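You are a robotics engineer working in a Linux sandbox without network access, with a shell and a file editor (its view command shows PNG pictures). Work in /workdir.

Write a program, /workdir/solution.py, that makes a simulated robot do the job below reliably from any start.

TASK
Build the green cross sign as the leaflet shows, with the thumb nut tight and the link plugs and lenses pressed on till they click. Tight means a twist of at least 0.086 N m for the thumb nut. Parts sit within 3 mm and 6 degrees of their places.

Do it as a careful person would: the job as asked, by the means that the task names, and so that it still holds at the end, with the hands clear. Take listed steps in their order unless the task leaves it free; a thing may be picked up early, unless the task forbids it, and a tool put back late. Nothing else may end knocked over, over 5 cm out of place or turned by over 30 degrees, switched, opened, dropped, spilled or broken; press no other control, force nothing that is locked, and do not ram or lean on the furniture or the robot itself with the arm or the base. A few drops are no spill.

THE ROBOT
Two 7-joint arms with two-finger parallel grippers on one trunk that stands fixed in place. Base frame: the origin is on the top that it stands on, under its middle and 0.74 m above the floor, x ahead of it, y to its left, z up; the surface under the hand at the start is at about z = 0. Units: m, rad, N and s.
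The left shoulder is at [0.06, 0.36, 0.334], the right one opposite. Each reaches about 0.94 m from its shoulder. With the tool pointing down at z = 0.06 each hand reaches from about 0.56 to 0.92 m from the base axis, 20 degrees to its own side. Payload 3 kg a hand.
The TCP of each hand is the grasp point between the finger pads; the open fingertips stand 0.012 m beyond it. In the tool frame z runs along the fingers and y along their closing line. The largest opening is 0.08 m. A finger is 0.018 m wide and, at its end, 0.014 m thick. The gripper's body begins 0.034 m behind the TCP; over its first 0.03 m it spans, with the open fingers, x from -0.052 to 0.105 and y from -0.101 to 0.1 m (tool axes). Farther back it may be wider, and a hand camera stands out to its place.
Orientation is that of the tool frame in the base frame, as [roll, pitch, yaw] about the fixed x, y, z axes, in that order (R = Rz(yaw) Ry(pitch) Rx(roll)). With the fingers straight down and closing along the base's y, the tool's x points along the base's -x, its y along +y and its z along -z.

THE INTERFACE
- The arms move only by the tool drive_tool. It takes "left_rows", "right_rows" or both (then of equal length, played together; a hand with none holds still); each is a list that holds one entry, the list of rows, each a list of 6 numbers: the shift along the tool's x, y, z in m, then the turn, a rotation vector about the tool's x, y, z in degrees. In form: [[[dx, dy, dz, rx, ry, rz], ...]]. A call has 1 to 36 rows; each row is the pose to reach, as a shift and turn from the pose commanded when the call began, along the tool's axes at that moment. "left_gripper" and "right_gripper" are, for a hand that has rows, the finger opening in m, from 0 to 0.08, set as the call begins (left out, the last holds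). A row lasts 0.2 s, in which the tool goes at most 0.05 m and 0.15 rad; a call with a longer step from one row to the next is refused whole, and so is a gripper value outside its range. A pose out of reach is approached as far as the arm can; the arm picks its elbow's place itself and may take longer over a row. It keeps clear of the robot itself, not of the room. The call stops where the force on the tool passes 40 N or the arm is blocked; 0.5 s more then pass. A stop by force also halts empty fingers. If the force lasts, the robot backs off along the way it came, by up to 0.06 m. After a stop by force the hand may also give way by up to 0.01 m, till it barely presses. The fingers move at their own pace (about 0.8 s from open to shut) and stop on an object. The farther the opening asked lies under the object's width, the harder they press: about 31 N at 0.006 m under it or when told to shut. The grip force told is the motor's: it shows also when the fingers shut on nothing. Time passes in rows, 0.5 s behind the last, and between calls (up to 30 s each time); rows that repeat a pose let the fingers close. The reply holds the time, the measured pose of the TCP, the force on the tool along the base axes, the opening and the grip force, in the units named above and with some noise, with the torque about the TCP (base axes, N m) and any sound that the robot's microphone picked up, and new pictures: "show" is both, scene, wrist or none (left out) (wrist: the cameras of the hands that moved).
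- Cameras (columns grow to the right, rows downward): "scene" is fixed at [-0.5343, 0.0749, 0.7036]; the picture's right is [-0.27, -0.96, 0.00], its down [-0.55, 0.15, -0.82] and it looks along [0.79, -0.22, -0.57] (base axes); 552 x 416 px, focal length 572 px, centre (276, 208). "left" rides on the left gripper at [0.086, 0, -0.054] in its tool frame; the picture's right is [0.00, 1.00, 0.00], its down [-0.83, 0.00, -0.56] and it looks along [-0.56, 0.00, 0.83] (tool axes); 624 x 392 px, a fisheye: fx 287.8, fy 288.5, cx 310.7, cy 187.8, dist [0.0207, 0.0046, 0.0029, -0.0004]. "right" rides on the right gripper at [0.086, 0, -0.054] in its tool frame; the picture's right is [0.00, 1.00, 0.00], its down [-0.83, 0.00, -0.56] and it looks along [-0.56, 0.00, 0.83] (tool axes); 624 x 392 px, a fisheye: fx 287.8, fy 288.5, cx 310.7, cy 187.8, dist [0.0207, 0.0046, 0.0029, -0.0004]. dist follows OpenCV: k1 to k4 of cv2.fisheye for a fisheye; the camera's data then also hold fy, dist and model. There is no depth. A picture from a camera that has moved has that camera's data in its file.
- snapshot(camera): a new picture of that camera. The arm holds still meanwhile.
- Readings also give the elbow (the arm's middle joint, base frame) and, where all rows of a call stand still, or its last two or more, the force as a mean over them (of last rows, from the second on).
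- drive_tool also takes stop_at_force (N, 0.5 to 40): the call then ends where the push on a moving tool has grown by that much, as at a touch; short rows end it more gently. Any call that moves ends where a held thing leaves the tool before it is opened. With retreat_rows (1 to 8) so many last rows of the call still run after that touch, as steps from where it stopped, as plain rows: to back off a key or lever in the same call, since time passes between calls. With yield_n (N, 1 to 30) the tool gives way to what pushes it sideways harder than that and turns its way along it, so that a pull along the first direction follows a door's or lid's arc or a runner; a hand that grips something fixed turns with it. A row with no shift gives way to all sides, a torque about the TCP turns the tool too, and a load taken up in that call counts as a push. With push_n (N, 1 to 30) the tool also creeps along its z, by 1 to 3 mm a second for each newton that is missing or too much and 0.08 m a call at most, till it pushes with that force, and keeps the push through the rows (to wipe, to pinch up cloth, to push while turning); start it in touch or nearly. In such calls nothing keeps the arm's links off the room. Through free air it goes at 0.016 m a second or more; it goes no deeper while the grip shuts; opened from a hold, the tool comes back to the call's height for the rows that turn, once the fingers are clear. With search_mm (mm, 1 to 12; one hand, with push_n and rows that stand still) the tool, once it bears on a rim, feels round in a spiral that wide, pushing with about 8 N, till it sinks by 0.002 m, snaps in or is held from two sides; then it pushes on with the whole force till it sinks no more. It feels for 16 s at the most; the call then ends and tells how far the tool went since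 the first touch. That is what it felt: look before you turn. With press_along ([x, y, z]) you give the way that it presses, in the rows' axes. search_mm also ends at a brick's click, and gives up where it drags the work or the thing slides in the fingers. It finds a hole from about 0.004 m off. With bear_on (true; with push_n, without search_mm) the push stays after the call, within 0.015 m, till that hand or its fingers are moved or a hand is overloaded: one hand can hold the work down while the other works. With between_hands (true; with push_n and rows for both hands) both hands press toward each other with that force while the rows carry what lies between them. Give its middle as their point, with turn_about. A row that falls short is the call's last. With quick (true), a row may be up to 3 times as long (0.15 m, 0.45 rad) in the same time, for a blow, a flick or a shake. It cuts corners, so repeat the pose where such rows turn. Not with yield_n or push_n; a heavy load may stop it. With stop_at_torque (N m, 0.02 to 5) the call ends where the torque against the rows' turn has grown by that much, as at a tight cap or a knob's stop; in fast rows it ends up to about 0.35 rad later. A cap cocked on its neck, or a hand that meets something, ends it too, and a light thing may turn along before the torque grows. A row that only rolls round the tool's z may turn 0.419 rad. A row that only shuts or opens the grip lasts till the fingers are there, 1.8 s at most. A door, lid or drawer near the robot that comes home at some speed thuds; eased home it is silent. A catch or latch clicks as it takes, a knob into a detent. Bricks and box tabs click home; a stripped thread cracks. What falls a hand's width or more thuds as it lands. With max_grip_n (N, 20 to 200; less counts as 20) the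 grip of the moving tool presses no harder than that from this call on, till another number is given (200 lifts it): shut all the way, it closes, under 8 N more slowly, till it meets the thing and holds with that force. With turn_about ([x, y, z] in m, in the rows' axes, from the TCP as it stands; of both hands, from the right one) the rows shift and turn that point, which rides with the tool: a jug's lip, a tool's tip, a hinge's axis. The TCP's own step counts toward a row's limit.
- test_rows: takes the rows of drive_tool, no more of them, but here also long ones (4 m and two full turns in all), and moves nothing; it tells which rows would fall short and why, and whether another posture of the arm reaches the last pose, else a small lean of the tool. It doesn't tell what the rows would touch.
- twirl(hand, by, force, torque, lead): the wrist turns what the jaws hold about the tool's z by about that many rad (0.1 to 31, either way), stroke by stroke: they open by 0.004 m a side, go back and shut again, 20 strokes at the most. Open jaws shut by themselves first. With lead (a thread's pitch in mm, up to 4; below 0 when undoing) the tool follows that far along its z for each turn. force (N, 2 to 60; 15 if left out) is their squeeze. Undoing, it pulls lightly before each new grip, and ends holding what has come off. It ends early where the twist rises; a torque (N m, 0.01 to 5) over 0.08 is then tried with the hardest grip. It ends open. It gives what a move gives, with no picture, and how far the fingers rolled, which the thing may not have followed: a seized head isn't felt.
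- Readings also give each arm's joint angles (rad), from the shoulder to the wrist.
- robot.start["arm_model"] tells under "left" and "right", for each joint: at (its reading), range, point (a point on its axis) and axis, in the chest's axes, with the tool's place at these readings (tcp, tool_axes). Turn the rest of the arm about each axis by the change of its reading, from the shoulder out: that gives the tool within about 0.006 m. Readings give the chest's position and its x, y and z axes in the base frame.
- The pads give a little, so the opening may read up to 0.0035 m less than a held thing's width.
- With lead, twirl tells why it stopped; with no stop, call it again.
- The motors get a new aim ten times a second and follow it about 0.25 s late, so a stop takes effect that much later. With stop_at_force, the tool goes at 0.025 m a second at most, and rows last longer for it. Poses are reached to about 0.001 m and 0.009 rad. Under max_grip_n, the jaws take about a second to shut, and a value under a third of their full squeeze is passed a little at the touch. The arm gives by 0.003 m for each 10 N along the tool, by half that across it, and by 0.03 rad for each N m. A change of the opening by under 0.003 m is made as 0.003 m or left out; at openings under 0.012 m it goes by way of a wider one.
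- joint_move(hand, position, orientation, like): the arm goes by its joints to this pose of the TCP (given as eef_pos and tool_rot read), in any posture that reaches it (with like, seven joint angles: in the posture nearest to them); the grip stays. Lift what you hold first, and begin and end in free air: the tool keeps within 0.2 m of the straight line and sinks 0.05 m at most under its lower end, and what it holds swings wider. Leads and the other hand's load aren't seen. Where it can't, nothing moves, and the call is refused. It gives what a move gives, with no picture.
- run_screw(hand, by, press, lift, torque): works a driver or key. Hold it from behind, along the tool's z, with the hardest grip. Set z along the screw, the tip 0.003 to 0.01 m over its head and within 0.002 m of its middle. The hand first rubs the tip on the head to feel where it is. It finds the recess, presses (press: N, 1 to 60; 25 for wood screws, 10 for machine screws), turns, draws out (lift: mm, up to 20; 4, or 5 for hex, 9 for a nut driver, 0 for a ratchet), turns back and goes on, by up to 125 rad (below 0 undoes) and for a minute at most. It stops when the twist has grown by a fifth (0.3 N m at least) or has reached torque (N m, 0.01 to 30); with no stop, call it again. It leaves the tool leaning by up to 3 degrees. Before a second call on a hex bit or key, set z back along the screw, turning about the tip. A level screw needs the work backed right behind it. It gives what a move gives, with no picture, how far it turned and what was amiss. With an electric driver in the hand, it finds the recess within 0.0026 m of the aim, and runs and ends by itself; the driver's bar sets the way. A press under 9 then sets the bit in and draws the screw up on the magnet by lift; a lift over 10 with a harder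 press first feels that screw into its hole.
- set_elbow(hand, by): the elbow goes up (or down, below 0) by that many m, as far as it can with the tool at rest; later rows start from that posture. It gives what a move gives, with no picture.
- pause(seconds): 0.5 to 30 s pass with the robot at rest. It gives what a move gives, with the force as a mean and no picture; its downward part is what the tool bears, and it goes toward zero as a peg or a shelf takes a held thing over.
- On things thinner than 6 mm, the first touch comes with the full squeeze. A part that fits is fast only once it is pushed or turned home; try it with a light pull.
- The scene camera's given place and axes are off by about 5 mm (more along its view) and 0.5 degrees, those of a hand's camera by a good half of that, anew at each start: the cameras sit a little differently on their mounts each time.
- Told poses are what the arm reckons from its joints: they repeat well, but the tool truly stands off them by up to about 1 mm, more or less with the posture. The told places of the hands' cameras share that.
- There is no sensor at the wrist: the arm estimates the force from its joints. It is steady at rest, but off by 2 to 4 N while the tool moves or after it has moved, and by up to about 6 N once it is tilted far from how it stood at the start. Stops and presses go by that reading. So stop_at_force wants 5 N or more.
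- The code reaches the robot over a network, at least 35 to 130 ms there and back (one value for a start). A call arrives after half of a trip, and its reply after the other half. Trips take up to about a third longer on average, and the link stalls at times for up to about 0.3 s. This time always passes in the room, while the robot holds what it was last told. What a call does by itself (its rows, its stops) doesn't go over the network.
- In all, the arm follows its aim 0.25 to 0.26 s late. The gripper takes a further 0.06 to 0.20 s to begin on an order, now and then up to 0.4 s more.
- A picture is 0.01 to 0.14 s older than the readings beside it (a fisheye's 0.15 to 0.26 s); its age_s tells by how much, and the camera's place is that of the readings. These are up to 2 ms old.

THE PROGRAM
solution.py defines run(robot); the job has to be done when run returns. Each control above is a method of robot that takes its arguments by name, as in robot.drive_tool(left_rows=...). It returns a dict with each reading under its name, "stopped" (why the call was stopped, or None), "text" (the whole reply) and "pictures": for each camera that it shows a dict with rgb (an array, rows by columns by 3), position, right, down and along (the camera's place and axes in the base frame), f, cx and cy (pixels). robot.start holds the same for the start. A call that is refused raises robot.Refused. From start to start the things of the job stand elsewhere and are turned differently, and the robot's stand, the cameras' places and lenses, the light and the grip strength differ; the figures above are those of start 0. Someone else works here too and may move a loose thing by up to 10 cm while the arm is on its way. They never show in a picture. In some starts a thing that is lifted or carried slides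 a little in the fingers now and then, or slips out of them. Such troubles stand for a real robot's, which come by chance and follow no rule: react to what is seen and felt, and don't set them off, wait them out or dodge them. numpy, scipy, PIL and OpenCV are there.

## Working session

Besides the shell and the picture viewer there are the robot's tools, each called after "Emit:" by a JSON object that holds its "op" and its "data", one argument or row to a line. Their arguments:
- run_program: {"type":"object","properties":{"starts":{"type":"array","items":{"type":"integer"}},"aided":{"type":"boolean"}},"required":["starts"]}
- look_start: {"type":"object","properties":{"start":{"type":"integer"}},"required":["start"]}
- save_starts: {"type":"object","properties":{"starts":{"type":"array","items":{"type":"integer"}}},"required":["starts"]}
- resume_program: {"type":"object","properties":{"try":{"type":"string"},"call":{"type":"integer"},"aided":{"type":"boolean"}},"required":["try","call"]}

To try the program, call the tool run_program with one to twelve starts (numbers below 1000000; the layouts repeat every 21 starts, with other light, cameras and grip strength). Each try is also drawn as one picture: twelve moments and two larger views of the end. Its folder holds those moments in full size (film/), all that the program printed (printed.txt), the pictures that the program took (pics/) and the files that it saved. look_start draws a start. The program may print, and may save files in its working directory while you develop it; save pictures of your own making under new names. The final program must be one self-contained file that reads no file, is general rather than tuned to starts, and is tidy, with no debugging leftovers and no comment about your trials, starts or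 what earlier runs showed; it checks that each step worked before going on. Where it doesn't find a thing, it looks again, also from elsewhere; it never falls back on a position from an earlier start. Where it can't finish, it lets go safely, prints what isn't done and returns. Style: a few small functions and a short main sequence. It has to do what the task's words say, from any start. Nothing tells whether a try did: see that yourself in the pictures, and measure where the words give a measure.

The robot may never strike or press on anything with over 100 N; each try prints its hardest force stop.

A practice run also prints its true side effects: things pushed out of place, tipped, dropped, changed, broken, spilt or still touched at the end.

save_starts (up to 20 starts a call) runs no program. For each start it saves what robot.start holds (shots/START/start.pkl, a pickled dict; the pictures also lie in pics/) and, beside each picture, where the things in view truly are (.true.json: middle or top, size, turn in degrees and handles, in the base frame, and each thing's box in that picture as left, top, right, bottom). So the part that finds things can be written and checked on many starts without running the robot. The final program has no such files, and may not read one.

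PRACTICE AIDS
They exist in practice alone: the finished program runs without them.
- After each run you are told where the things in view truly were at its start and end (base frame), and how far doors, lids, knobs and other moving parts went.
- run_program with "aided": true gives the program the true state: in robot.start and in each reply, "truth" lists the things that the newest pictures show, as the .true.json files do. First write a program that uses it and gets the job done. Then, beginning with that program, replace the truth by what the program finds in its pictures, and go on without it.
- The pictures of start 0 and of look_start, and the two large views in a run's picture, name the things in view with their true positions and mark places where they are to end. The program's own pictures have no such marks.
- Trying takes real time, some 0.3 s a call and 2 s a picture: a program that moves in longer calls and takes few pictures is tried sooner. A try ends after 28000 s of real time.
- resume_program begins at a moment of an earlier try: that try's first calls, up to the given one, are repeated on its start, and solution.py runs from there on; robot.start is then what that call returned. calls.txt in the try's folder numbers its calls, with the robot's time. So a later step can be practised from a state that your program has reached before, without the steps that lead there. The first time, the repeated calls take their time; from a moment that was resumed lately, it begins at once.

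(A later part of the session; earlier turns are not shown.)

```bash
cd /workdir && cat src/f_cell.py src/g_plan.py
```

```text
# ---------------------------------------------------------------- moving without touching anything

PARKING = {"left": shift(0.45, 0.37, 0.58) @ DOWN, "right": shift(0.36, -0.63, 0.55) @ turn("z", -0.7) @ DOWN}
EFFORTS = (120, 0.005), (300, 0.05), (900, 0.5)
FENCE_BEHIND, FENCE_LEFT = -0.125, 0.535


class Cell:
    """Both arms, and all that is known of the things round them."""

    def __init__(self, robot):
        self.robot = robot
        self.arms = self.left, self.right = Arm(robot, "left"), Arm(robot, "right")
        self.bench = Bench()
        self.trunk = np.vstack([MAST + [0, 0, 0, 3 * MM], *[arm.shapes[0] for arm in self.arms]])
        self.failures, self.dice = [], np.random.default_rng(0)
        self.rests = {arm: arm.solve(PARKING[arm.side], arm.seeds(PARKING[arm.side])[22:23])[0][0] for arm in self.arms}

    def other(self, arm):
        return self.right if arm is self.left else self.left

    def gap_to_drums(self, balls):
        """The robot keeps its hands and arms out of a drum round each of its feet."""
        radii = np.min([norm(balls[..., :2] - arm.points[0, :2]) for arm in self.arms], 0)
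        return outside_by(np.stack([radii - 0.1055, abs(balls[..., 2] - 0.112) - 0.08], -1)) - balls[..., 3]

    def unknown_height(self):
        """How high things may stand that are not known: parts that were moved, or lost ones that stand on end."""
        known = [part.kind for part in self.bench.parts + [arm.part for arm in self.arms if arm.part]]
        return 0.05 if all(known.count(kind) >= count for kind, count in KIT.items()) else 0.125

    def hiding_balls(self, arm):
        """The parts of the robot that may be in the way of this arm's camera."""
        own, other = [one.balls(one.posture, hand_balls(one.width)) for one in (arm, self.other(arm))]
        return np.vstack([MAST, *[link[0] for link in own[:4] + own[7:] + other]])

    def slack(self, arm, postures, hand=None, other_posture=None, hand_margin=None):
        """For each posture and each sort of obstacle, how much more room the arm has than it needs."""
        links, other = arm.balls(postures, hand), self.other(arm)
        others = other.balls(other.posture) if other_posture is None else other.balls(other_posture, PALM)
        shoulder, limb, wrist, lower, moving = [np.concatenate(links[a:b], 1) for a, b in ((1, 3), (3, 7), (5, 7), (5, 8), (3, 8))]
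        standing = np.vstack([self.trunk, *[link[0] for link in others]])
        folded = norm(lower[:, :, None, :3] - shoulder[:, None, :, :3]) - lower[:, :, None, 3] - shoulder[:, None, :, 3]
        gaps = [gap_to_balls(links[7], standing) - 2 * MM, gap_to_balls(limb, standing) - 9 * MM,
                self.gap_to_drums(links[7]), self.gap_to_drums(limb) - 5 * MM,
                gap_to_balls(wrist, np.concatenate(others[1:3], 1)[0]) - 26 * MM, folded.min(2) - 5 * MM,
                self.bench.gaps(limb) - 15 * MM, 0.4 * (2.8 + 0.1 * (postures[:, 4:5] + 1.7) ** 2 - postures[:, 3:4]),
                moving[..., 0] - moving[..., 3] - FENCE_BEHIND, FENCE_LEFT - moving[..., 1] - moving[..., 3]]
        if hand_margin is not None:
            gaps += [self.bench.gaps(links[7]) - hand_margin, 0.3 * (moving[..., 2] - moving[..., 3] - self.unknown_height())]
        return np.transpose([gap.min(1) for gap in gaps])

    def posture_for(self, arm, poses, hand=None, other_posture=None, hand_margin=None):
        """The best posture at the first of the poses from which the arm can follow all of them, and its cost."""
        postures, chain, costs = arm.seeds(poses[-1]), [], 0
        if not 0.19 < norm((poses[-1] @ shift(z=-0.207))[:3, 3] - arm.points[0]) < 0.8:
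            return None, np.inf
        for pose in poses[::-1]:
            postures, reached = arm.solve(pose, postures)
            to_limit = np.minimum(postures - arm.limits[:, 0], arm.limits[:, 1] - postures).min(1)
            agility = np.linalg.svd(arm.jacobian(postures)[1], compute_uv=False)[:, -1]
            strain = np.clip([(0.25 - to_limit) / 0.1, (0.09 - agility) / 0.02], 0, None).sum(0)
            keep = reached & (agility > 0.03) & (to_limit > (0.115 if pose is poses[0] else 0.06))
            strain += 0.5 * abs(postures[:, 2]) + 0.2 * abs(postures[:, 4])
            costs = np.maximum(costs, strain + 0.3 * bool(arm.part) * norm((postures - arm.posture)[:, 2:5]))[keep]
            chain, postures = [link[keep] for link in chain + [postures]], postures[keep]
            if not keep.any():
                return None, np.inf
        best, distinct = (None, np.inf), np.unique((postures / 0.4).round(), axis=0, return_index=True)[1]
        for i in sorted(distinct, key=costs.__getitem__)[:8]:
            if costs[i] < best[1] - 0.3:
                slack = self.slack(arm, np.array([link[i] for link in chain]), hand, other_posture, hand_margin).min()
                if slack > 0 and (cost := costs[i] + max(0, 1.5 - slack / 0.01)) < best[1]:
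                    best = postures[i], cost
        return best

    def waypoints(self, arm, ends, count):
        """Postures above, round and between the two ends, and on the way to the arm's rest."""
        dice, end_poses = self.dice, arm.jacobian(ends)[0]
        shares = dice.dirichlet([0.4, 0.4], count)
        shares[::6] = shares[::6].round()
        poses = arm.jacobian(shares @ ends + dice.normal(0, 0.3, (count, 7)) * dice.random((count, 1)) ** 3)[0]
        offsets = dice.uniform((-1, -1, 0), (1, 1, 1.4), (count, 3)) ** [1, 1, 2] * dice.uniform(0.01, 0.2, (count, 1))
        poses[:, :3, 3] = shares @ end_poses[:, :3, 3] + offsets
        postures = arm.solve(poses, shares @ ends + dice.normal(0, 0.25, (count, 7)))[0]
        blends = dice.dirichlet([1, 1, 0.4], count // 2)[:, :, None]
        blends = blends[:, 0] * postures[::2] + blends[:, 1] * postures[1::2] + blends[:, 2] * self.rests[arm]
        return np.vstack([postures, blends]).clip(*(arm.limits + [0.12, -0.12]).T)

    def route(self, arm, goal, count, caution):
        """The postures by way of which the arm gets to the goal through free air, or none.

        Next to an end that has less room than it should, the way may be as tight as that end. Caution
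        favours short legs between roomy postures.
        """
        ends = np.array([arm.posture, goal])
        at_ends = self.slack(arm, ends, hand_margin=0.025) - 3 * MM

        def room(postures):
            needed = (at_ends + 0.015 * cdist(postures, ends)[..., None]).min(1).clip(None, 3 * MM)
            return (self.slack(arm, postures, hand_margin=0.025) - needed).min(1)

        nodes = np.vstack([ends, self.waypoints(arm, ends, count)])
        rooms = np.concatenate([room(batch) for batch in np.array_split(nodes, 8)])
        nodes, rooms = nodes[rooms > 0], rooms[rooms > 0].clip(0, 0.05)
        heights = arm.jacobian(nodes)[0][:, 2:3, 3] * bool(arm.part)
        spans, checked = cdist(nodes, nodes), set()
        lengths = spans + 0.5 + 15 * heights + caution * spans ** 2 / (0.01 + rooms + rooms[:, None])
        while len(checked) < count:
            before, path = dijkstra(lengths, indices=0, return_predecessors=True)[1], [1]
            if before[1] < 0:
                break
            while path[0]:
                path.insert(0, before[path[0]])
            unchecked = [leg for leg in zip(path, path[1:]) if leg not in checked]
            if not unchecked:
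                return list(nodes[path])
            for a, b in unchecked:
                checked.add((a, b))
                between = np.linspace(nodes[a], nodes[b], int(norm(nodes[a] - nodes[b]) / 0.05) + 3)
                if room(between[1::5]).min() < 0 or room(between).min() < 0:
                    lengths[a, b] = lengths[b, a] = 0
        return []

    def travel(self, arm, pose, posture=None):
        """Takes the hand to the pose through free air."""
        if posture is None:
            posture = self.posture_for(arm, [pose], hand_margin=0.02)[0]
        for _ in range(5 * (posture is not None)):
            if not (stops := next(filter(None, (self.route(arm, posture, *effort) for effort in EFFORTS)), None)):
                break
            if all(map(arm.swing, stops, stops[1:])) or near(arm.pose, pose, 6 * MM, 3 * DEG):
                return
        raise Setback(f"the {arm.side} arm finds no free way to {pose[:3, 3].round(2)}")

    def failures_at(self, arm, tool):
        return sum(other is arm and near(tool, failed, 0.012, 12 * DEG) for other, failed in self.failures)

    def parked(self, arm):
        return near(arm.aim, PARKING[arm.side], 0.02, 0.02)

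    def park(self, arm):
        if not self.parked(arm):
            self.travel(arm, PARKING[arm.side], self.rests[arm])


# ---------------------------------------------------------------- choosing how a part gets to its seat

@dataclass
class Reach:
    """The way of an arm to a tool pose: by its joints to the first pose of the path, then along the path."""
    arm: Arm
    path: list
    posture: np.ndarray
    opening: float
    cost: float
    part: Part = None
    lenience: float = 0.0


def cheapest(options, good_enough=1.0):
    """The cheapest of the options that exist. The search is the sooner content, the more of them it has seen."""
    best = None
    for count, option in enumerate(filter(None, options)):
        best = option if best is None or option.cost < best.cost else best
        if best.cost < good_enough + 0.5 * count:
            break
    return best


def followed_by(way, next_step, extra=0.0):
    """The way with the cost of the next step added, or None unless both exist."""
    onward = way and next_step()
    return onward and replace(way, cost=way.cost + onward.cost / 2 + extra)


def pinched(kind, grip):
    """The grip once the fingers have pushed the part to their middle, and its width between them."""
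    body = apply(grip, kind.body)
    between = body[(abs(body[:, 0]) < 0.0095) & (body[:, 2] < 0.013), 1]
    low, high = (between.min(), between.max()) if len(between) else (0, 0)
    return shift(y=-(low + high) / 2) @ grip, high - low


def manners(tilts, rolls=(0,), skews=(0,), ends=(0,), sweeps=(0,)):
    """Manners to grasp with their costs, the plainest first.

    The hand leans about its closing line (tilt) or across it (roll) or is skewed, all in degrees; it goes a share of
    the way to an end of the part; or it stands aside, so that one finger sweeps the part in.
    """
    return sorted((abs(tilt) / 20 + abs(roll) / 6 + abs(skew) / 8 + 0.6 * bool(end) + 3 * abs(sweep) + risk,
                   tilt, roll, skew, end, sweep, spare)
                  for tilt, roll, skew, end, sweep in itertools.product(tilts, rolls, skews, ends, sweeps)
                  for spare, risk in ((14 * MM, 0), (5 * MM, 1))[bool(sweep):])


TO_FIT = manners((0, -20))
TO_TIP = manners((42, 50, 57, -26, -40), ends=(0, 0.4, -0.4, 1, -1))
TO_FREE = manners((0, 20, -20, -26, 32, 42, 50, 55), (0, 14, -14, 25, -25), (0, 11, -11, 22, -22),
                  (0, 0.4, -0.4, 1, -1), (0, 0.5, -0.5, 1, -1))


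def grasps(kind, pose, choice):
    """Ways to take a part from above in the manners of that choice: cost, tool pose and opening."""
    standing_nut = kind is NUT and abs(pose[2, 2]) > 0.8
    ways = [way for way in CUBE_TURNS if (pose @ way)[2, 2] > 0.57]
    ways = [ways[0] @ way for way in quarter_turns(24)] if standing_nut else ways
    for (cost, tilt, roll, skew, end, sweep, spare), way in itertools.product(choice, ways):
        length, width, height = kind.size if standing_nut else abs(way[:3, :3].T) @ kind.size
        in_notch = kind is SQUARE_LENS and way[2, 2] < 0 and abs(end) < 1
        if width > 0.072 or in_notch or roll and height < 0.02 or skew and standing_nut:
            continue
        hand, along = turn("yxz", np.array([tilt, roll, skew]) * DEG) @ DOWN, end * max(length / 2 - 0.01, 5 * MM)
        tips = apply(hand, solid((18, width / MM, 0), (0, 0, 12)))[:, 2].reshape(2, 2).min(0)
        on_rim = kind is SQUARE_LENS or kind is LONG_LENS and way[2, 1]
        depth = (8 if tilt > 50 and height < 0.02 else 11 if roll or on_rim else 18) * MM
        z = max(1.5 * MM - height / 2 - tips.min(), height / 2 - depth - tips.max())
        if height / 2 - z - tips.max() > 4 * MM and abs(along) + width / 2 * abs(np.sin(skew * DEG)) < length / 2 + 4 * MM:
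            grip, width = pinched(kind, inv(way @ shift(along - 4 * MM * hand[0, 2], -4 * MM * hand[1, 2], z) @ hand))
            opening = min(width + spare, 0.08)
            aside = sweep * (0.08 - opening) / 2
            yield cost, pose @ inv(grip) @ shift(y=aside), opening + 2 * abs(aside)


class Planner:
    """Plans for one part. A grip is the pose of the part in the frame of the tool that holds it."""

    def __init__(self, cell, part, lenience=0.0):
        self.cell, self.bench, self.part, self.kind = cell, cell.bench, part, part.kind
        self.lenience, self.known = lenience, {}

    def recall(self, work, *facts):
        key = (work.__name__, *[(np.round(f, 4) + 0).tobytes() if isinstance(f, np.ndarray) else f for f in facts])
            self.known[key] = work(*facts)

    def approach(self, tool, opening, place):
        """The hand's path to a tool pose at which the part lies at that place and how tight it is, or None."""
        hand, own = hand_balls(opening), [] if self.kind is NUT else Part(self.kind, place).boxes
        leaning, headroom = tool[2, 2] > -0.9, self.cell.gap_to_drums(moved(tool, hand)).min()
        raised = shift(z=min(0.006, headroom) if leaning else 0.015 + abs(place[2, :3]) @ self.kind.size) @ tool
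        path = [raised @ shift(z=-0.055 if leaning else -0.03), raised, tool]
        closing = np.vstack([hand_balls(width) for width in np.linspace(opening, pinched(self.kind, inv(tool) @ place)[1], 3)])
        needed = np.where(np.arange(len(hand)) < len(PALM), 3 * MM, 0.7 * MM) - self.lenience
        for poses in [tool], [path[0], *line(tool, raised, 0.01)]:
            swept = moved(np.array(poses), hand)
            if self.cell.gap_to_drums(swept).min() < 0 or ((to_trunk := gap_to_balls(swept, self.cell.trunk)) < needed).any():
                return None
            gaps = np.min([to_trunk, self.bench.gaps(swept, self.part), *[gap_to_box(swept, box) for box in own]], 0)
            if (gaps < needed).any():
                return None
        if self.bench.gaps(moved(tool, closing), self.part).min() > -self.lenience:
            beside_fingers = self.bench.gaps(moved(shift(z=4 * MM) @ tool, hand[len(PALM):]), self.part).min()
            return path, max(0, 2 - gaps[:, :len(PALM)].min() / 0.008, 2.5 - beside_fingers / 0.002)

    def reach(self, arm, tool, opening, place):
        """The way of this arm to such a tool pose, or None."""
        path, tight = self.recall(self.approach, tool, opening, place) or (None, 0)
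        if path and (failures := self.cell.failures_at(arm, tool)) < 2:
            posture, cost = self.cell.posture_for(arm, path[::2], hand_balls(opening), self.cell.rests[self.cell.other(arm)])
            cost += tight + 4 * failures
            return None if posture is None else Reach(arm, path, posture, opening, cost, self.part, self.lenience)

    def fitting(self, arm, grip, lean=8 * DEG):
        """The way to a free seat with the part held like this, or None."""
        if -grip[2, 2] < np.cos(lean) or norm(inv(grip)[:2, 3]) > 0.012:
            return None
        places = [seat @ same for seat in self.bench.free_seats(self.part) for same in quarter_turns(min(self.kind.symmetry, 4))]
        opening = pinched(self.kind, grip)[1] + 6 * MM
        return cheapest(self.recall(self.reach, arm, place @ inv(grip), opening, place) for place in places)

    def passes(self, giver, grip):
        """Ways of both arms to hand over a part that is not held from its top, so that the other hand can fit it."""
        taker = self.cell.other(giver)
        if grip[2, 2] < -0.5 or abs(grip[1, 0]) < 0.9:
            return
        giving = hand_balls(min(pinched(self.kind, grip)[1] + 8 * MM, 0.08))
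        for tool in [tool for cost, tool, _ in grasps(self.kind, np.eye(4), TO_FIT) if cost == 0 and abs(tool[1, 1]) > 0.9]:
            opening, beside = self.kind.size[1] + 0.012, grip @ tool
            if gap_to_balls(moved(beside, hand_balls(opening)), giving).min() < 4 * MM - self.lenience \
                    or not (onward := self.recall(self.fitting, taker, inv(tool))):
                continue
            for pose in self.meetings(giver, beside):
                offer, path = [pose @ shift(z=-0.06), pose], [pose @ beside @ shift(z=-0.05), pose @ beside]
                posture, cost = self.cell.posture_for(giver, offer, giving, self.cell.rests[taker])
                failures = self.cell.failures_at(giver, pose)
                if posture is None or failures > 1 or self.bench.gaps(moved(np.array([pose, *path]), giving)).min() < 0.03:
                    continue
                other, more = self.cell.posture_for(taker, path, hand_balls(opening), giver.solve(pose, posture[None])[0][0])
                if other is not None:
                    yield Pass(Reach(giver, offer, posture, 0, cost), Reach(taker, path, other, opening, more),
                               cost + more + onward.cost + 4 * failures)

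    def meetings(self, giver, beside):
        """Poses of the giving hand at which both hands point down toward each other, each from its own side."""
        across, up = unit(np.array([0, 0, 1]) - beside[:3, 2]), -unit(np.array([0.001, 0, 1]) + beside[:3, 2])
        for pitch, place in itertools.product((0, 10, -10), ((0.355, -0.06, 0.11), (0.3, -0.05, 0.18))):
            frame, pose = turn("x", pitch * DEG), shift(*place)
            way = frame[:3, 1] * (1 if giver is self.cell.right else -1)
            pose[:3, :3] = Rotation.align_vectors([way, frame[:3, 2]], [across, up])[0].as_matrix()
            yield pose

    @cached_property
    def stages(self):
        """Roomy places on the corners of the board and round it, where the part can be put down, with their costs."""
        spots = [(0.088, 0.088, 6 * MM)] + [(0.215, side, -6 * MM) for side in (0, -0.08, 0.08)]
        stages = [self.bench.base @ quarter @ shift(*spot) for spot in spots for quarter in quarter_turns()]
        balls = np.array([[*stage[:3, 3], norm(self.kind.size) / 2] for stage in stages])
        room = np.min([gap_to_box(balls, box) for box in self.bench.boxes(self.part)[1:]], 0)
        costs = np.maximum(0, 2.5 - room / 0.01) + (balls[:, 2] < 6 * MM)
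        return [(stages[i], costs[i]) for i in np.argsort(costs)[:6] if room[i] > 3 * MM]

    def finishing(self, arm, grip):
        return self.recall(self.fitting, arm, grip) or cheapest(self.passes(arm, grip), 2)

    def lyings(self, grip, flips):
        """How the part can be set on the ground from this grip so that it needs that many more flips, with the costs.

        It may be let go leaning a little, and then rocks flat.
        """
        faces = {tuple(way[2, :3]): way for way in CUBE_TURNS if flips_left(self.kind, way) == flips}
        for lean, way in itertools.product((0, 7, -7, 14, -14), faces.values()):
            turned = way @ inv(grip) @ turn("y", lean * DEG) @ grip
            lying = resting(self.kind, shift(*-turned[:3, 3]) @ turned)
            tool, needs_lean = lying @ inv(grip), -0.9 < (way @ inv(grip))[2, 2]
            palm = moved(tool, PALM)
            if (palm[:, 2] - palm[:, 3]).min() > -8 * MM and (needs_lean or not lean) and tool[2, 2] <= (way @ inv(grip))[2, 2] + 1e-6:
                yield lying, abs(lean) / 7

    def laying(self, arm, grip, flips):
        """The way to put the part down so that it needs that many more flips and can be taken on, or None."""
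        askew = np.sqrt(max(0, 1 - abs(grip[1, :3]).max() ** 2)) * (self.kind is not NUT)
        opening = min(pinched(self.kind, grip)[1] + 0.01 + 0.03 * askew, 0.08)

        def options():
            for (lying, cost), eighth, (stage, tight) in itertools.product(self.lyings(grip, flips), quarter_turns(8), self.stages):
                place = stage @ eighth @ lying
                yield followed_by(self.recall(self.reach, arm, place @ inv(grip), opening, place),
                                  lambda: self.recall(self.taking, self.bench.settled(self.kind, place)), cost + tight)

        return cheapest(options(), 4 + 3 * flips)

    def picking(self, place, choice, then, *aims):
        """The way to take the part from that place such that the next step is possible, or None."""
        return cheapest((followed_by(self.recall(self.reach, arm, tool, opening, place),
                                     lambda: self.recall(then, arm, pinched(self.kind, inv(tool) @ place)[0], *aims), cost)
                         for cost, tool, opening in grasps(self.kind, place, choice) for arm in self.cell.arms),
                        2 if choice is TO_FIT else 5)

    def taking(self, place):
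        """The way to take the part from that place to fit it, or else to tip it over, or None."""
        flips = flips_left(self.kind, place)
        return self.picking(place, TO_FIT, self.finishing) or flips and self.picking(place, TO_TIP, self.laying, flips - 1)

    def freeing(self, place):
        """The way to take the part from that place to where there is more room, or None."""
        return self.picking(place, TO_FREE, self.laying, flips_left(self.kind, place))


@dataclass
class Pass:
    giver: Reach
    taker: Reach
    cost: float
```

```bash
cd /workdir && cat src/h_skills.py src/dev.py; cat tmp/stress.py; cat tmp/resume.py
```

```text
# ---------------------------------------------------------------- looking about

OUTLOOKS = {"left": [(0.5, 0.2, -30), (0.25, 0.13, -75)],
            "right": [(0.66, -0.3, 0), (0.42, -0.52, -15), (0.28, -0.56, -130), (0.2, -0.06, 110), (0.42, -0.15, 35)]}


def look(cell, arm):
    arm.drive([arm.aim])
    return View(arm, cell.robot.snapshot(camera=arm.side)["pictures"][arm.side], cell.hiding_balls(arm))


def look_from(cell, arm, poses):
    """The views from those of the poses that the hand gets to."""
    cell.park(cell.other(arm))
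    for pose in poses:
        with suppress(Setback):
            cell.travel(arm, pose)
            yield look(cell, arm)


def overview(cell, height=0.33, swivel=0):
    for arm in cell.arms:
        yield from look_from(cell, arm, [shift(x, y, height) @ turn("yz", [15 * DEG, (heading + swivel) * DEG]) @ DOWN
                                         for x, y, heading in OUTLOOKS[arm.side]])


def circle(cell, place):
    """Views of a place from up to four sides."""
    views = {}
    for height, arm in itertools.product((0.17, 0.3), sorted(cell.arms, key=cell.parked)):
        for eighth in 0, 2, 4, 6, 1, 3, 5, 7:
            pose = shift(*place[:2], height) @ turn("z", eighth * np.pi / 4) @ shift(-0.25 * height) @ DOWN
            untaken = all((eighth + side) % 8 not in views for side in (-1, 0, 1))
            if untaken and cell.posture_for(arm, [pose], None, cell.rests[cell.other(arm)], 0.025)[0] is not None:
                views.update(zip([eighth], look_from(cell, arm, [pose])))
        if len(views) > 2:
            break
    return list(views.values())


def survey(cell):
    """Finds the base and what stands round it, how the cameras sit on the hands, and the loose parts."""
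    bench = cell.bench
    for arm in cell.arms:
        arm.move(shift(z=max(0, 0.36 - arm.pose[2, 3])) @ arm.pose)
    views = list(overview(cell))
    bench.find_fixtures(views)
    above = shift(*bench.base[:2, 3], 0.15)
    for arm, headings in (cell.right, (120, -50)), (cell.left, (-150, 20)):
        views += look_from(cell, arm, [above @ turn("z", heading * DEG) @ shift(0.025) @ DOWN for heading in headings])
    bench.base = calibrate(cell.arms, views, bench.base)
    bench.find_fixtures(views)
    for view in views:
        bench.notice(view)


def track_down(cell, kind, views, centre, half):
    """Looks closely at the traces that the views show of a part which may lie any way up, till it is found."""
    bench, found, close_by = cell.bench, [], half < 0.3
    for place in bench.traces(views, kind, centre, half) + [centre] if views else []:
        if close_views := views if close_by and norm((place - centre)[:2]) < 0.06 else circle(cell, place):
            found.append(bench.identify(close_views, kind, place))
            if found[-1].match > 0.62:
                break
    if found and (part := max(found, key=lambda part: part.match)).match > 0.42:
        note("found", kind.name, part.place, part.pose[2, :3], part.match, part.lead, part.tumbled)
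        bench.parts.append(part)


def search(cell, kind, attempt):
    """Looks from more and more places till as many parts of this kind are known as are still wanted."""
    busy, views = [arm for arm in cell.arms if not cell.parked(arm)], []
    sights = itertools.chain(*[look_from(cell, arm, [shift(z=0.25 - arm.aim[2, 3]) @ arm.aim]) for arm in busy],
                             overview(cell, (0.25, 0.33)[attempt % 2], (0, 30, -30)[attempt % 3]))
    while len(cell.bench.loose(kind)) < cell.bench.wanted(kind):
        if not (view := next(sights, None)):
            return track_down(cell, kind, views, cell.bench.base[:3, 3], 0.42)
        cell.bench.notice(view)
        views.append(view)


# ---------------------------------------------------------------- handling

@contextmanager
def visit(cell, way):
    """Brings the hand to the start of its way, and back there once the work is done or has failed."""
    arm = way.arm
    cell.failures.append((arm, way.path[-1]))
    if arm.part is None:
        arm.set_fingers(way.opening)
    cell.travel(arm, start := way.path[0], way.posture)
    try:
        yield
        cell.failures.pop()
    finally:
        if not near(arm.aim, start, 5 * MM, 3 * DEG):
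            if arm.part is None and arm.width < way.opening - 2 * MM:
                arm.set_fingers(way.opening)
            for raised in way.path[1:-1]:
                arm.move(shift(z=max(0, raised[2, 3] - arm.aim[2, 3])) @ arm.aim, 0.015)
            arm.move(way.path[0], 0.015)


def lower(arm, pose, stride, force=7):
    """Goes gently toward the pose, and tells how far the hand stays short of it."""
    poses = line(arm.aim, pose, stride)
    for first in range(0, len(poses), 36):
        if arm.drive(poses[first:first + 36], stop_at_force=force)["stopped"]:
            break
    return norm(arm.pose[:3, 3] - pose[:3, 3])


def descend(cell, way, part, place, grip):
    """Aims the way anew, at the part at this place in this grip, and goes down it; tells how far the hand stays short."""
    aimed = Planner(cell, part, way.lenience + MM).reach(way.arm, place @ inv(grip), way.opening, place)
    if not aimed:
        raise Setback(f"there is less room round the {part.kind.name} than it seemed")
    way.path = aimed.path
    if lower(way.arm, way.path[1], 5 * MM) > 3 * MM:
        raise Setback(f"something is in the way of the {way.arm.side} hand")
    return lower(way.arm, way.path[2], 2 * MM if way.arm.part else 4 * MM)


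def find_again(cell, arm, part):
    """The part as a new picture shows it. From so near, a poor match is not believed."""
    bench, kind, expected, part.seen_from = cell.bench, part.kind, part.pose, AFAR
    bench.notice(look(cell, arm))
    for seen in bench.loose(kind):
        if seen.credit < 0.6 and norm(seen.place - expected[:3, 3]) < 0.04:
            bench.parts.remove(seen)
        elif seen.lies_at(expected):
            seen.pose = seen.turned_like(expected)
            note("seen", part.kind.name, step_between(expected, seen.pose), seen.match, seen.lead)
            return seen
    if len(bench.loose(kind)) < bench.wanted(kind):
        raise Mishap(f"the {kind.name} is not where it was", kind, expected[:3, 3])
    raise Setback(f"the {kind.name} does not lie as it seemed to")


def shut_on(arm, part):
    grip, width = pinched(part.kind, inv(arm.pose) @ part.pose)
    arm.set_fingers(0)
    if not part.kind.size[abs(grip[1, :3]).argmax()] - 5 * MM < arm.width < width + 3 * MM:
        raise Mishap(f"the fingers did not shut on the {part.kind.name}", part.kind, part.place)
    arm.part, arm.grip = part, grip


def square_on(kind, grip):
    return kind is NUT or abs(grip[1, :3]).max() > 0.995


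def likely_grips(kind, tool, grip):
    """The grip as it was, and as it may be once the part has slid or has been squared by the pads."""
    for start in [grip] + [pinched(kind, squared(grip, (0, 1, 0)))[0]] * (not square_on(kind, grip)):
        for aside, pitch, sag in itertools.product((0, -6, 6), (0, -12, 12), (0, 4, 8, -4)):
            yield shift((aside - sag * tool[2, 0]) * MM, 0, -sag * tool[2, 2] * MM) @ turn("y", pitch * DEG) @ start


def seen_grip(view, part, tool, grip):
    """How the part sits in the hand by the picture, and how well the picture bears that out."""
    kind, best = part.kind, (-np.inf, 0, grip)
    for start in likely_grips(kind, tool, grip):
        spread = (0.6, 0.3, 0.8, 0.1, 2, 0.1) if square_on(kind, start) else (2, 1, 2, 4, 4, 6)
        for end, lead in zip(quarter_turns(2 if kind is LONG_LENS else 1), (0, part.lead + 5)):
            pose = fit([view], kind, tool @ start @ end, spread, axes=tool[:3, :3], reaches=(16, 8, 4, 2))
            (match, votes, _), before = agreement(view, kind, pose), tool @ grip @ end
            surprise = norm(np.r_[(pose - before)[:3, 3] / [MM, MM, 3 * MM], step_between(before, pose)[3:] / (2 * DEG)])
            seen = inv(tool) @ pose
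            seen[1, 3] = start[1, 3]
            best = max(best, (votes - lead - surprise * (1 + 0.025 * abs(votes)), match, seen), key=lambda verdict: verdict[0])
        if best[1] > 0.5 and near(best[2], grip, 1.5 * MM, 3 * DEG):
            break
    return best[2], best[1]


def check_grip(cell, arm):
    view, before = look(cell, arm), arm.grip
    arm.grip, match = seen_grip(view, arm.part, arm.pose, arm.grip)
    note("grip", arm.part.kind.name, step_between(np.eye(4), arm.grip @ inv(before)), (match, 0))


def let_go(cell, arm, opening):
    arm.part.pose, arm.part.seen_from = arm.pose @ arm.grip, AFAR
    cell.bench.parts.append(arm.part)
    arm.part = None
    arm.set_fingers(opening)


def pick_up(cell, way, part):
    arm, grip = way.arm, inv(way.path[-1]) @ part.pose
    cell.park(cell.other(arm))
    with visit(cell, way):
        part = find_again(cell, arm, part)
        short = descend(cell, way, part, part.pose, grip)
        cell.bench.parts.remove(part)
        if short > 2 * MM:
            raise Mishap(f"the fingers met something on their way to the {part.kind.name}", part.kind, part.place)
        shut_on(arm, part)
        look(cell, arm)
    check_grip(cell, arm)


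def put_down(cell, way):
    arm, part, place = way.arm, way.arm.part, way.path[-1] @ way.arm.grip
    cell.park(cell.other(arm))
    with visit(cell, way):
        check_grip(cell, arm)
        short = descend(cell, way, part, place, arm.grip)
        note("laid", short, flips_left(part.kind, place))
        let_go(cell, arm, way.opening)
        part.pose, part.tumbled = cell.bench.settled(part.kind, place), flips_left(part.kind, place) > 0
    del cell.failures[:1]
    if part.misfits:
        cell.bench.parts.remove(part)
        raise Mishap(f"the {part.kind.name} did not sit in the hand as it seemed to", part.kind, part.place)


def hand_over(cell, passing):
    giver, taker = passing.giver.arm, passing.taker.arm
    part, grip = giver.part, inv(passing.taker.path[-1]) @ passing.giver.path[-1] @ giver.grip
    cell.park(taker)
    with visit(cell, passing.giver):
        giver.move(passing.giver.path[-1])
        with visit(cell, passing.taker):
            check_grip(cell, giver)
            part.pose = fit([look(cell, taker)], part.kind, giver.pose @ giver.grip, (0.4,) * 6)
            note("passed", step_between(giver.pose @ giver.grip, part.pose))
            taker.move(part.pose @ inv(grip) @ shift(z=-0.025), 0.015)
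            if lower(taker, part.pose @ inv(grip), 4 * MM) > 2 * MM:
                raise Setback("the hands met each other")
            shut_on(taker, part)
            giver.part = None
            giver.set_fingers(giver.width + 0.01)
            giver.move(passing.giver.path[0], 0.015)


def twirl(arm, turns, force):
    """Turns the nut along its thread; tells by how many turns, and whether the twist stopped it."""
    reply = arm.read(arm.robot.twirl(hand=arm.side, by=2 * np.pi * turns, force=force, torque=NUT_TWIST,
                                     lead=float(np.sign(turns) * NUT_PITCH / MM)))
    arm.aim = arm.pose
    return abs(reply["fingers rolled"]) / (2 * np.pi), "twist" in str(reply["stopped"])


def tighten(arm, nut, seat):
    """Turns the nut down the stud and tells whether it is tight in its seat. One that binds early is undone again."""
    travel = nut.place[2] - seat[2, 3]
    for _ in range(6):
        pose = squared(arm.aim, (0, 0, 1))
        pose[:3, 3] = *nut.place[:2], seat[2, 3] + max(travel, 0) + 8 * MM
        arm.move(pose)
        turns, stopped = twirl(arm, 4, 15)
        travel -= turns * NUT_PITCH
        note("turned", turns, travel)
        if stopped and travel < 3 * MM:
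            return True
        if stopped:
            twirl(arm, -4.9, 40)
            break
    return False


def press(arm, force):
    lower(arm, shift(z=-0.028) @ arm.aim, 0.8 * MM, force)


def press_from_above(arm, kind, seat):
    """Presses on the part with the shut fingertips, here and there along it, till it clicks."""
    above = shift(*seat[:3, 3] - arm.aim[:3, 3] + [0, 0, kind.size[2] / 2 + 0.022]) @ arm.aim
    arm.move(shift(z=above[2, 3] - arm.aim[2, 3]) @ arm.aim, 0.01)
    arm.set_fingers(0)
    for outward in 0.25, -0.25, 0, 0.35:
        arm.move(start := shift(*seat[:3, 0] * outward * kind.size[0]) @ above, 0.01)
        press(arm, 32)
        arm.move(start, 0.01)
        note("pressed", outward, arm.clicked)
        if arm.clicked:
            break


def sits_right(cell, view, part, seat):
    """Whether the picture shows the part in its seat, and the right way round."""
    kind, boxes = part.kind, cell.bench.boxes(part)
    poses = [fit([view], kind, seat @ end, (1, 1, 0.3, 0.3, 0.3, 2), boxes, reaches=(4, 2))
             for end in quarter_turns(2 if kind.symmetry == 1 else 1)]
    match, votes, _ = np.transpose([agreement(view, kind, pose, boxes) for pose in poses])
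    note("seated", step_between(seat, poses[0]), (match[0], votes.argmax()))
    return votes.argmax() == 0 and match[0] > 0.3 and near(poses[0], seat, 3 * MM, 5 * DEG)


def insert(cell, way):
    arm, part, kind, place = way.arm, way.arm.part, way.arm.part.kind, way.path[-1] @ way.arm.grip
    seat = min(cell.bench.free_seats(part), key=lambda seat: norm((seat - place)[:3, 3]))

    def height():
        return (arm.pose @ arm.grip)[2, 3] - seat[2, 3]

    cell.park(cell.other(arm))
    part.misfits += 1
    with visit(cell, way):
        check_grip(cell, arm)
        arm.clicked = False
        short = descend(cell, way, part, place, arm.grip)
        note("short", short)
        if short > 2.5 * MM:
            arm.drive([arm.aim] * 3, push_n=12, search_mm=1 + 2 * part.misfits)
            note("searched", step_between(way.path[-1], arm.pose))
        if height() > {NUT: 8, PLUG: 6}.get(kind, 4) * MM and not arm.clicked:
            raise Setback(f"the {kind.name} did not go into its seat")
        if kind in CLICKING:
            press(arm, 30)
        note("home", step_between(place, arm.pose @ arm.grip))
        let_go(cell, arm, way.opening)
        if kind in CLICKING and not arm.clicked:
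            press_from_above(arm, kind, seat)
        part.fitted = tighten(arm, part, seat) if kind is NUT else arm.clicked
    if not (sits_right(cell, look(cell, arm), part, seat) and kind in (DRIVER, MODULE, PLUG) or part.fitted):
        cell.bench.parts.remove(part)
        raise Mishap(f"the {kind.name} does not sit right", kind, seat[:3, 3])
    if kind is PLUG and not arm.clicked:
        print("A link plug is pressed home, but its click was not heard.")
    part.pose, part.fitted = seat, True


# ---------------------------------------------------------------- the job

def fetch(cell, kind, attempt):
    """Picks up a part of this kind, first one that lies on the sign; failing that, one that is in the way."""
    search(cell, kind, attempt)
    bench, lenience = cell.bench, min(attempt / 2, 2) * MM
    parts = sorted(bench.loose(kind), key=lambda part: -part.credit)[:bench.wanted(kind)]
    parts.sort(key=lambda part: norm(part.place - bench.base[:3, 3]) - part.match)
    on_board = [part for part in parts if bench.floor(part.place[None])[0]]
    neighbours = [other for other in bench.parts if not other.fitted and other.kind is not kind
                  and any(gap_to_box(np.r_[part.place, kind.size[0] / 2][None], other.boxes[0]) < 0.02 * attempt for part in parts)]
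    steps = [*itertools.product((on_board, parts), (Planner.taking, Planner.freeing)), (neighbours * (attempt > 1), Planner.freeing)]
    for choice, step in steps:
        if way := cheapest((step(Planner(cell, part, lenience), part.pose) for part in choice), 3):
            return pick_up(cell, way, way.part)
    bench.parts = [replace(part, seen_from=AFAR) for part in bench.parts if part not in parts]
    del cell.failures[:2]
    raise Setback(f"no {kind.name} is within reach")


def lay_aside(cell, arm):
    for lenience, flips in sorted(itertools.product(range(4), range(3)), key=lambda pair: pair[0] + 1.5 * pair[1]):
        if way := Planner(cell, arm.part, lenience * MM).laying(arm, arm.grip, flips):
            return put_down(cell, way)
    raise Setback(f"there is no place for the {arm.part.kind.name}")


def carry_on(cell, arm, kind):
    """Takes the held part to its seat, or else to the other hand, or else to where it can be taken anew."""
    due = arm.part.kind is kind and arm.part.misfits < 2
    if way := due and Planner(cell, arm.part, MM).finishing(arm, arm.grip):
        (hand_over if isinstance(way, Pass) else insert)(cell, way)
    else:
        lay_aside(cell, arm)


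def fit_one(cell, kind):
    wanted, attempts, setbacks, mishap = cell.bench.wanted(kind), itertools.count(), [], None
    for _ in range(40):
        try:
            if lost := mishap:
                mishap = None
                track_down(cell, lost.kind, circle(cell, lost.place), lost.place, 0.25)
            elif holding := [arm for arm in cell.arms if arm.part]:
                carry_on(cell, holding[0], kind)
            else:
                fetch(cell, kind, next(attempts))
        except (Setback, cell.robot.Refused) as setback:
            note("SETBACK", setback)
            setbacks.append(setback)
            mishap = setback if isinstance(setback, Mishap) else None
        if cell.bench.wanted(kind) < wanted:
            return
        if len(setbacks) > 11:
            raise Setback(setbacks[-1])
    raise Setback(f"the {kind.name} could not be brought to its seat")


def withdraw(cell):
    """Puts down what the hands still hold and takes them clear."""
    for arm in sorted(cell.arms, key=lambda arm: not arm.part) * 2:
        with suppress(Setback, cell.robot.Refused):
            if arm.part:
                lay_aside(cell, arm)
            cell.park(arm)


def run(robot):
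    cell = Cell(robot)
    try:
        survey(cell)
        for kind, count in KIT.items():
            for _ in range(count):
                fit_one(cell, kind)
    except Setback as setback:
        missing = ", ".join(f"{kind.name} ({count})" for kind in KIT if (count := cell.bench.wanted(kind)))
        print(f"Stopped because {setback}. Not fitted: {missing}.")
    withdraw(cell)


import pickle, time, io, traceback
CELLS = []
_init = Cell.__init__
def _new(self, robot): _init(self, robot); CELLS.append(self)
Cell.__init__ = _new
def MINE():
    c = CELLS[-1]; b = c.bench; P = lambda p: p and {**vars(p), 'kind': p.kind.name}
    return dict(arms={a.side: (a.mount, P(a.part), a.grip) for a in c.arms}, base=b.base, leaflet=b.leaflet, block=b.block, rack=b.rack, parts=[P(p) for p in b.parts])
LOG = open('log.txt', 'w')
def log(*a):
    print(*[np.round(x, 4).tolist() if isinstance(x, (np.ndarray, float)) else x for x in a], file=LOG, flush=True)
class Spy:
    def __init__(s, robot): s.r = robot; s.n = 0; s.t = time.process_time(); s.start = robot.start; s.Refused = robot.Refused; s.last = dict(robot.start)
    def __getattr__(s, name):
        def f(**kw):
            s.n += 1; cpu = round(time.process_time() - s.t, 1)
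            side = kw.get('hand') or kw.get('camera') or ('left' if 'left_rows' in kw else 'right')
            short = {k: (np.round(v[0][-1], 4).tolist() + [len(v[0])] if k.endswith('rows') else np.round(v, 3).tolist() if not isinstance(v, str) else v) for k, v in kw.items()}
            try: r = getattr(s.r, name)(**kw)
            except s.Refused as e:
                log('#', s.n, name, short, 'REFUSED', e); raise
            s.last.update(r); s.t = time.process_time()
            extra = ' | '.join(l for l in r['text'].split('\n') if not l.startswith(('left_', 'right_', 'chest', 'clock', 'taken', 'left joints', 'right joints')))
            if 'clock' in r and side != 'scene': log('#', s.n, r['clock'], name, short, '->', r[side + '_eef_pos'], 'F', r[side + '_ft_force'], 'M', r[side + '_moment'], 'w', r[side + '_width'], r[side + '_grasp_force'], 'q', r[side + '_joint angles'], r['stopped'], extra, f'cpu{cpu}' * (cpu > 0))
            else: log('#', s.n, name, short, extra)
            for c, p in r.get('pictures', {}).items():
                with open(f'pics{s.n // 150:02d}.pkl', 'ab') as out: pickle.dump(dict(n=s.n, cam=c, tag=[f.name for f in traceback.extract_stack()[-7:-2]], pic={**p, 'rgb': cv2.imencode('.png', p['rgb'])[1]}, truth=r.get('truth'), mine=MINE(), state={k: v for k, v in s.last.items() if k not in ('pictures', 'text', 'truth')}), out)
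            return r
        return f
def note(*a):
    def f(x):
        if isinstance(x, np.ndarray) and x.shape == (6,): return np.round(x / [MM, MM, MM, DEG, DEG, DEG], 1).tolist()
        if isinstance(x, tuple): return [round(float(v), 2) for v in x]
        return x
    log('>>', *[f(x) for x in a])
_run = run
def run(robot):
    try: _run(Spy(robot))
    except Exception:
        log(traceback.format_exc()); raise


_check = Arm.check_load
_DICE = []
def _drop(self, reply):
    if not _DICE: _DICE.append(np.random.default_rng(int(self.robot.start['pictures']['left']['rgb'].sum())))
    by_joints = any(f.name == 'joint_move' for f in traceback.extract_stack()[-3:])
    rate = {PLUG: 0.5, DRIVER: 2.5, NUT: 3, SQUARE_LENS: 2.5, MODULE: 1.6}.get(self.part and self.part.kind, 1) * (0.09 if by_joints else 0.008)
    if self.part and self.width > 8 * MM and _DICE[0].random() < rate:
        note("FORCED", self.pose[2, 3])
        self.robot.drive_tool(**self.rows([self.aim]), **{f"{self.side}_gripper": min(0.08, self.width + 0.008)})
        reply = self.read(self.robot.drive_tool(**self.rows([self.aim]), **{f"{self.side}_gripper": 0.0}))
    _check(self, reply)
Arm.check_load = _drop

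import glob
def restored(robot, run, n):
    best = None
    for f in sorted(glob.glob(f'/workdir/runs/{run}/pics*.pkl')):
        with open(f, 'rb') as h:
            while True:
                try: d = pickle.load(h)
                except EOFError: break
                if d['n'] <= n: best = d['mine']
    K = {k.name: k for k in KIT}; m = best; cell = Cell(robot); b = cell.bench
    P = lambda p: p and Part(**{**{k: v for k, v in p.items() if k in Part.__dataclass_fields__}, 'kind': K[p['kind']]})
    for a in cell.arms: a.mount, p, a.grip = m['arms'][a.side]; a.part = P(p)
    b.rack = m['rack']; b.base, b.leaflet, b.block, b.parts = m['base'], m['leaflet'], m['block'], [P(p) for p in m['parts']]
    b.list_fixtures()
    return cell
```

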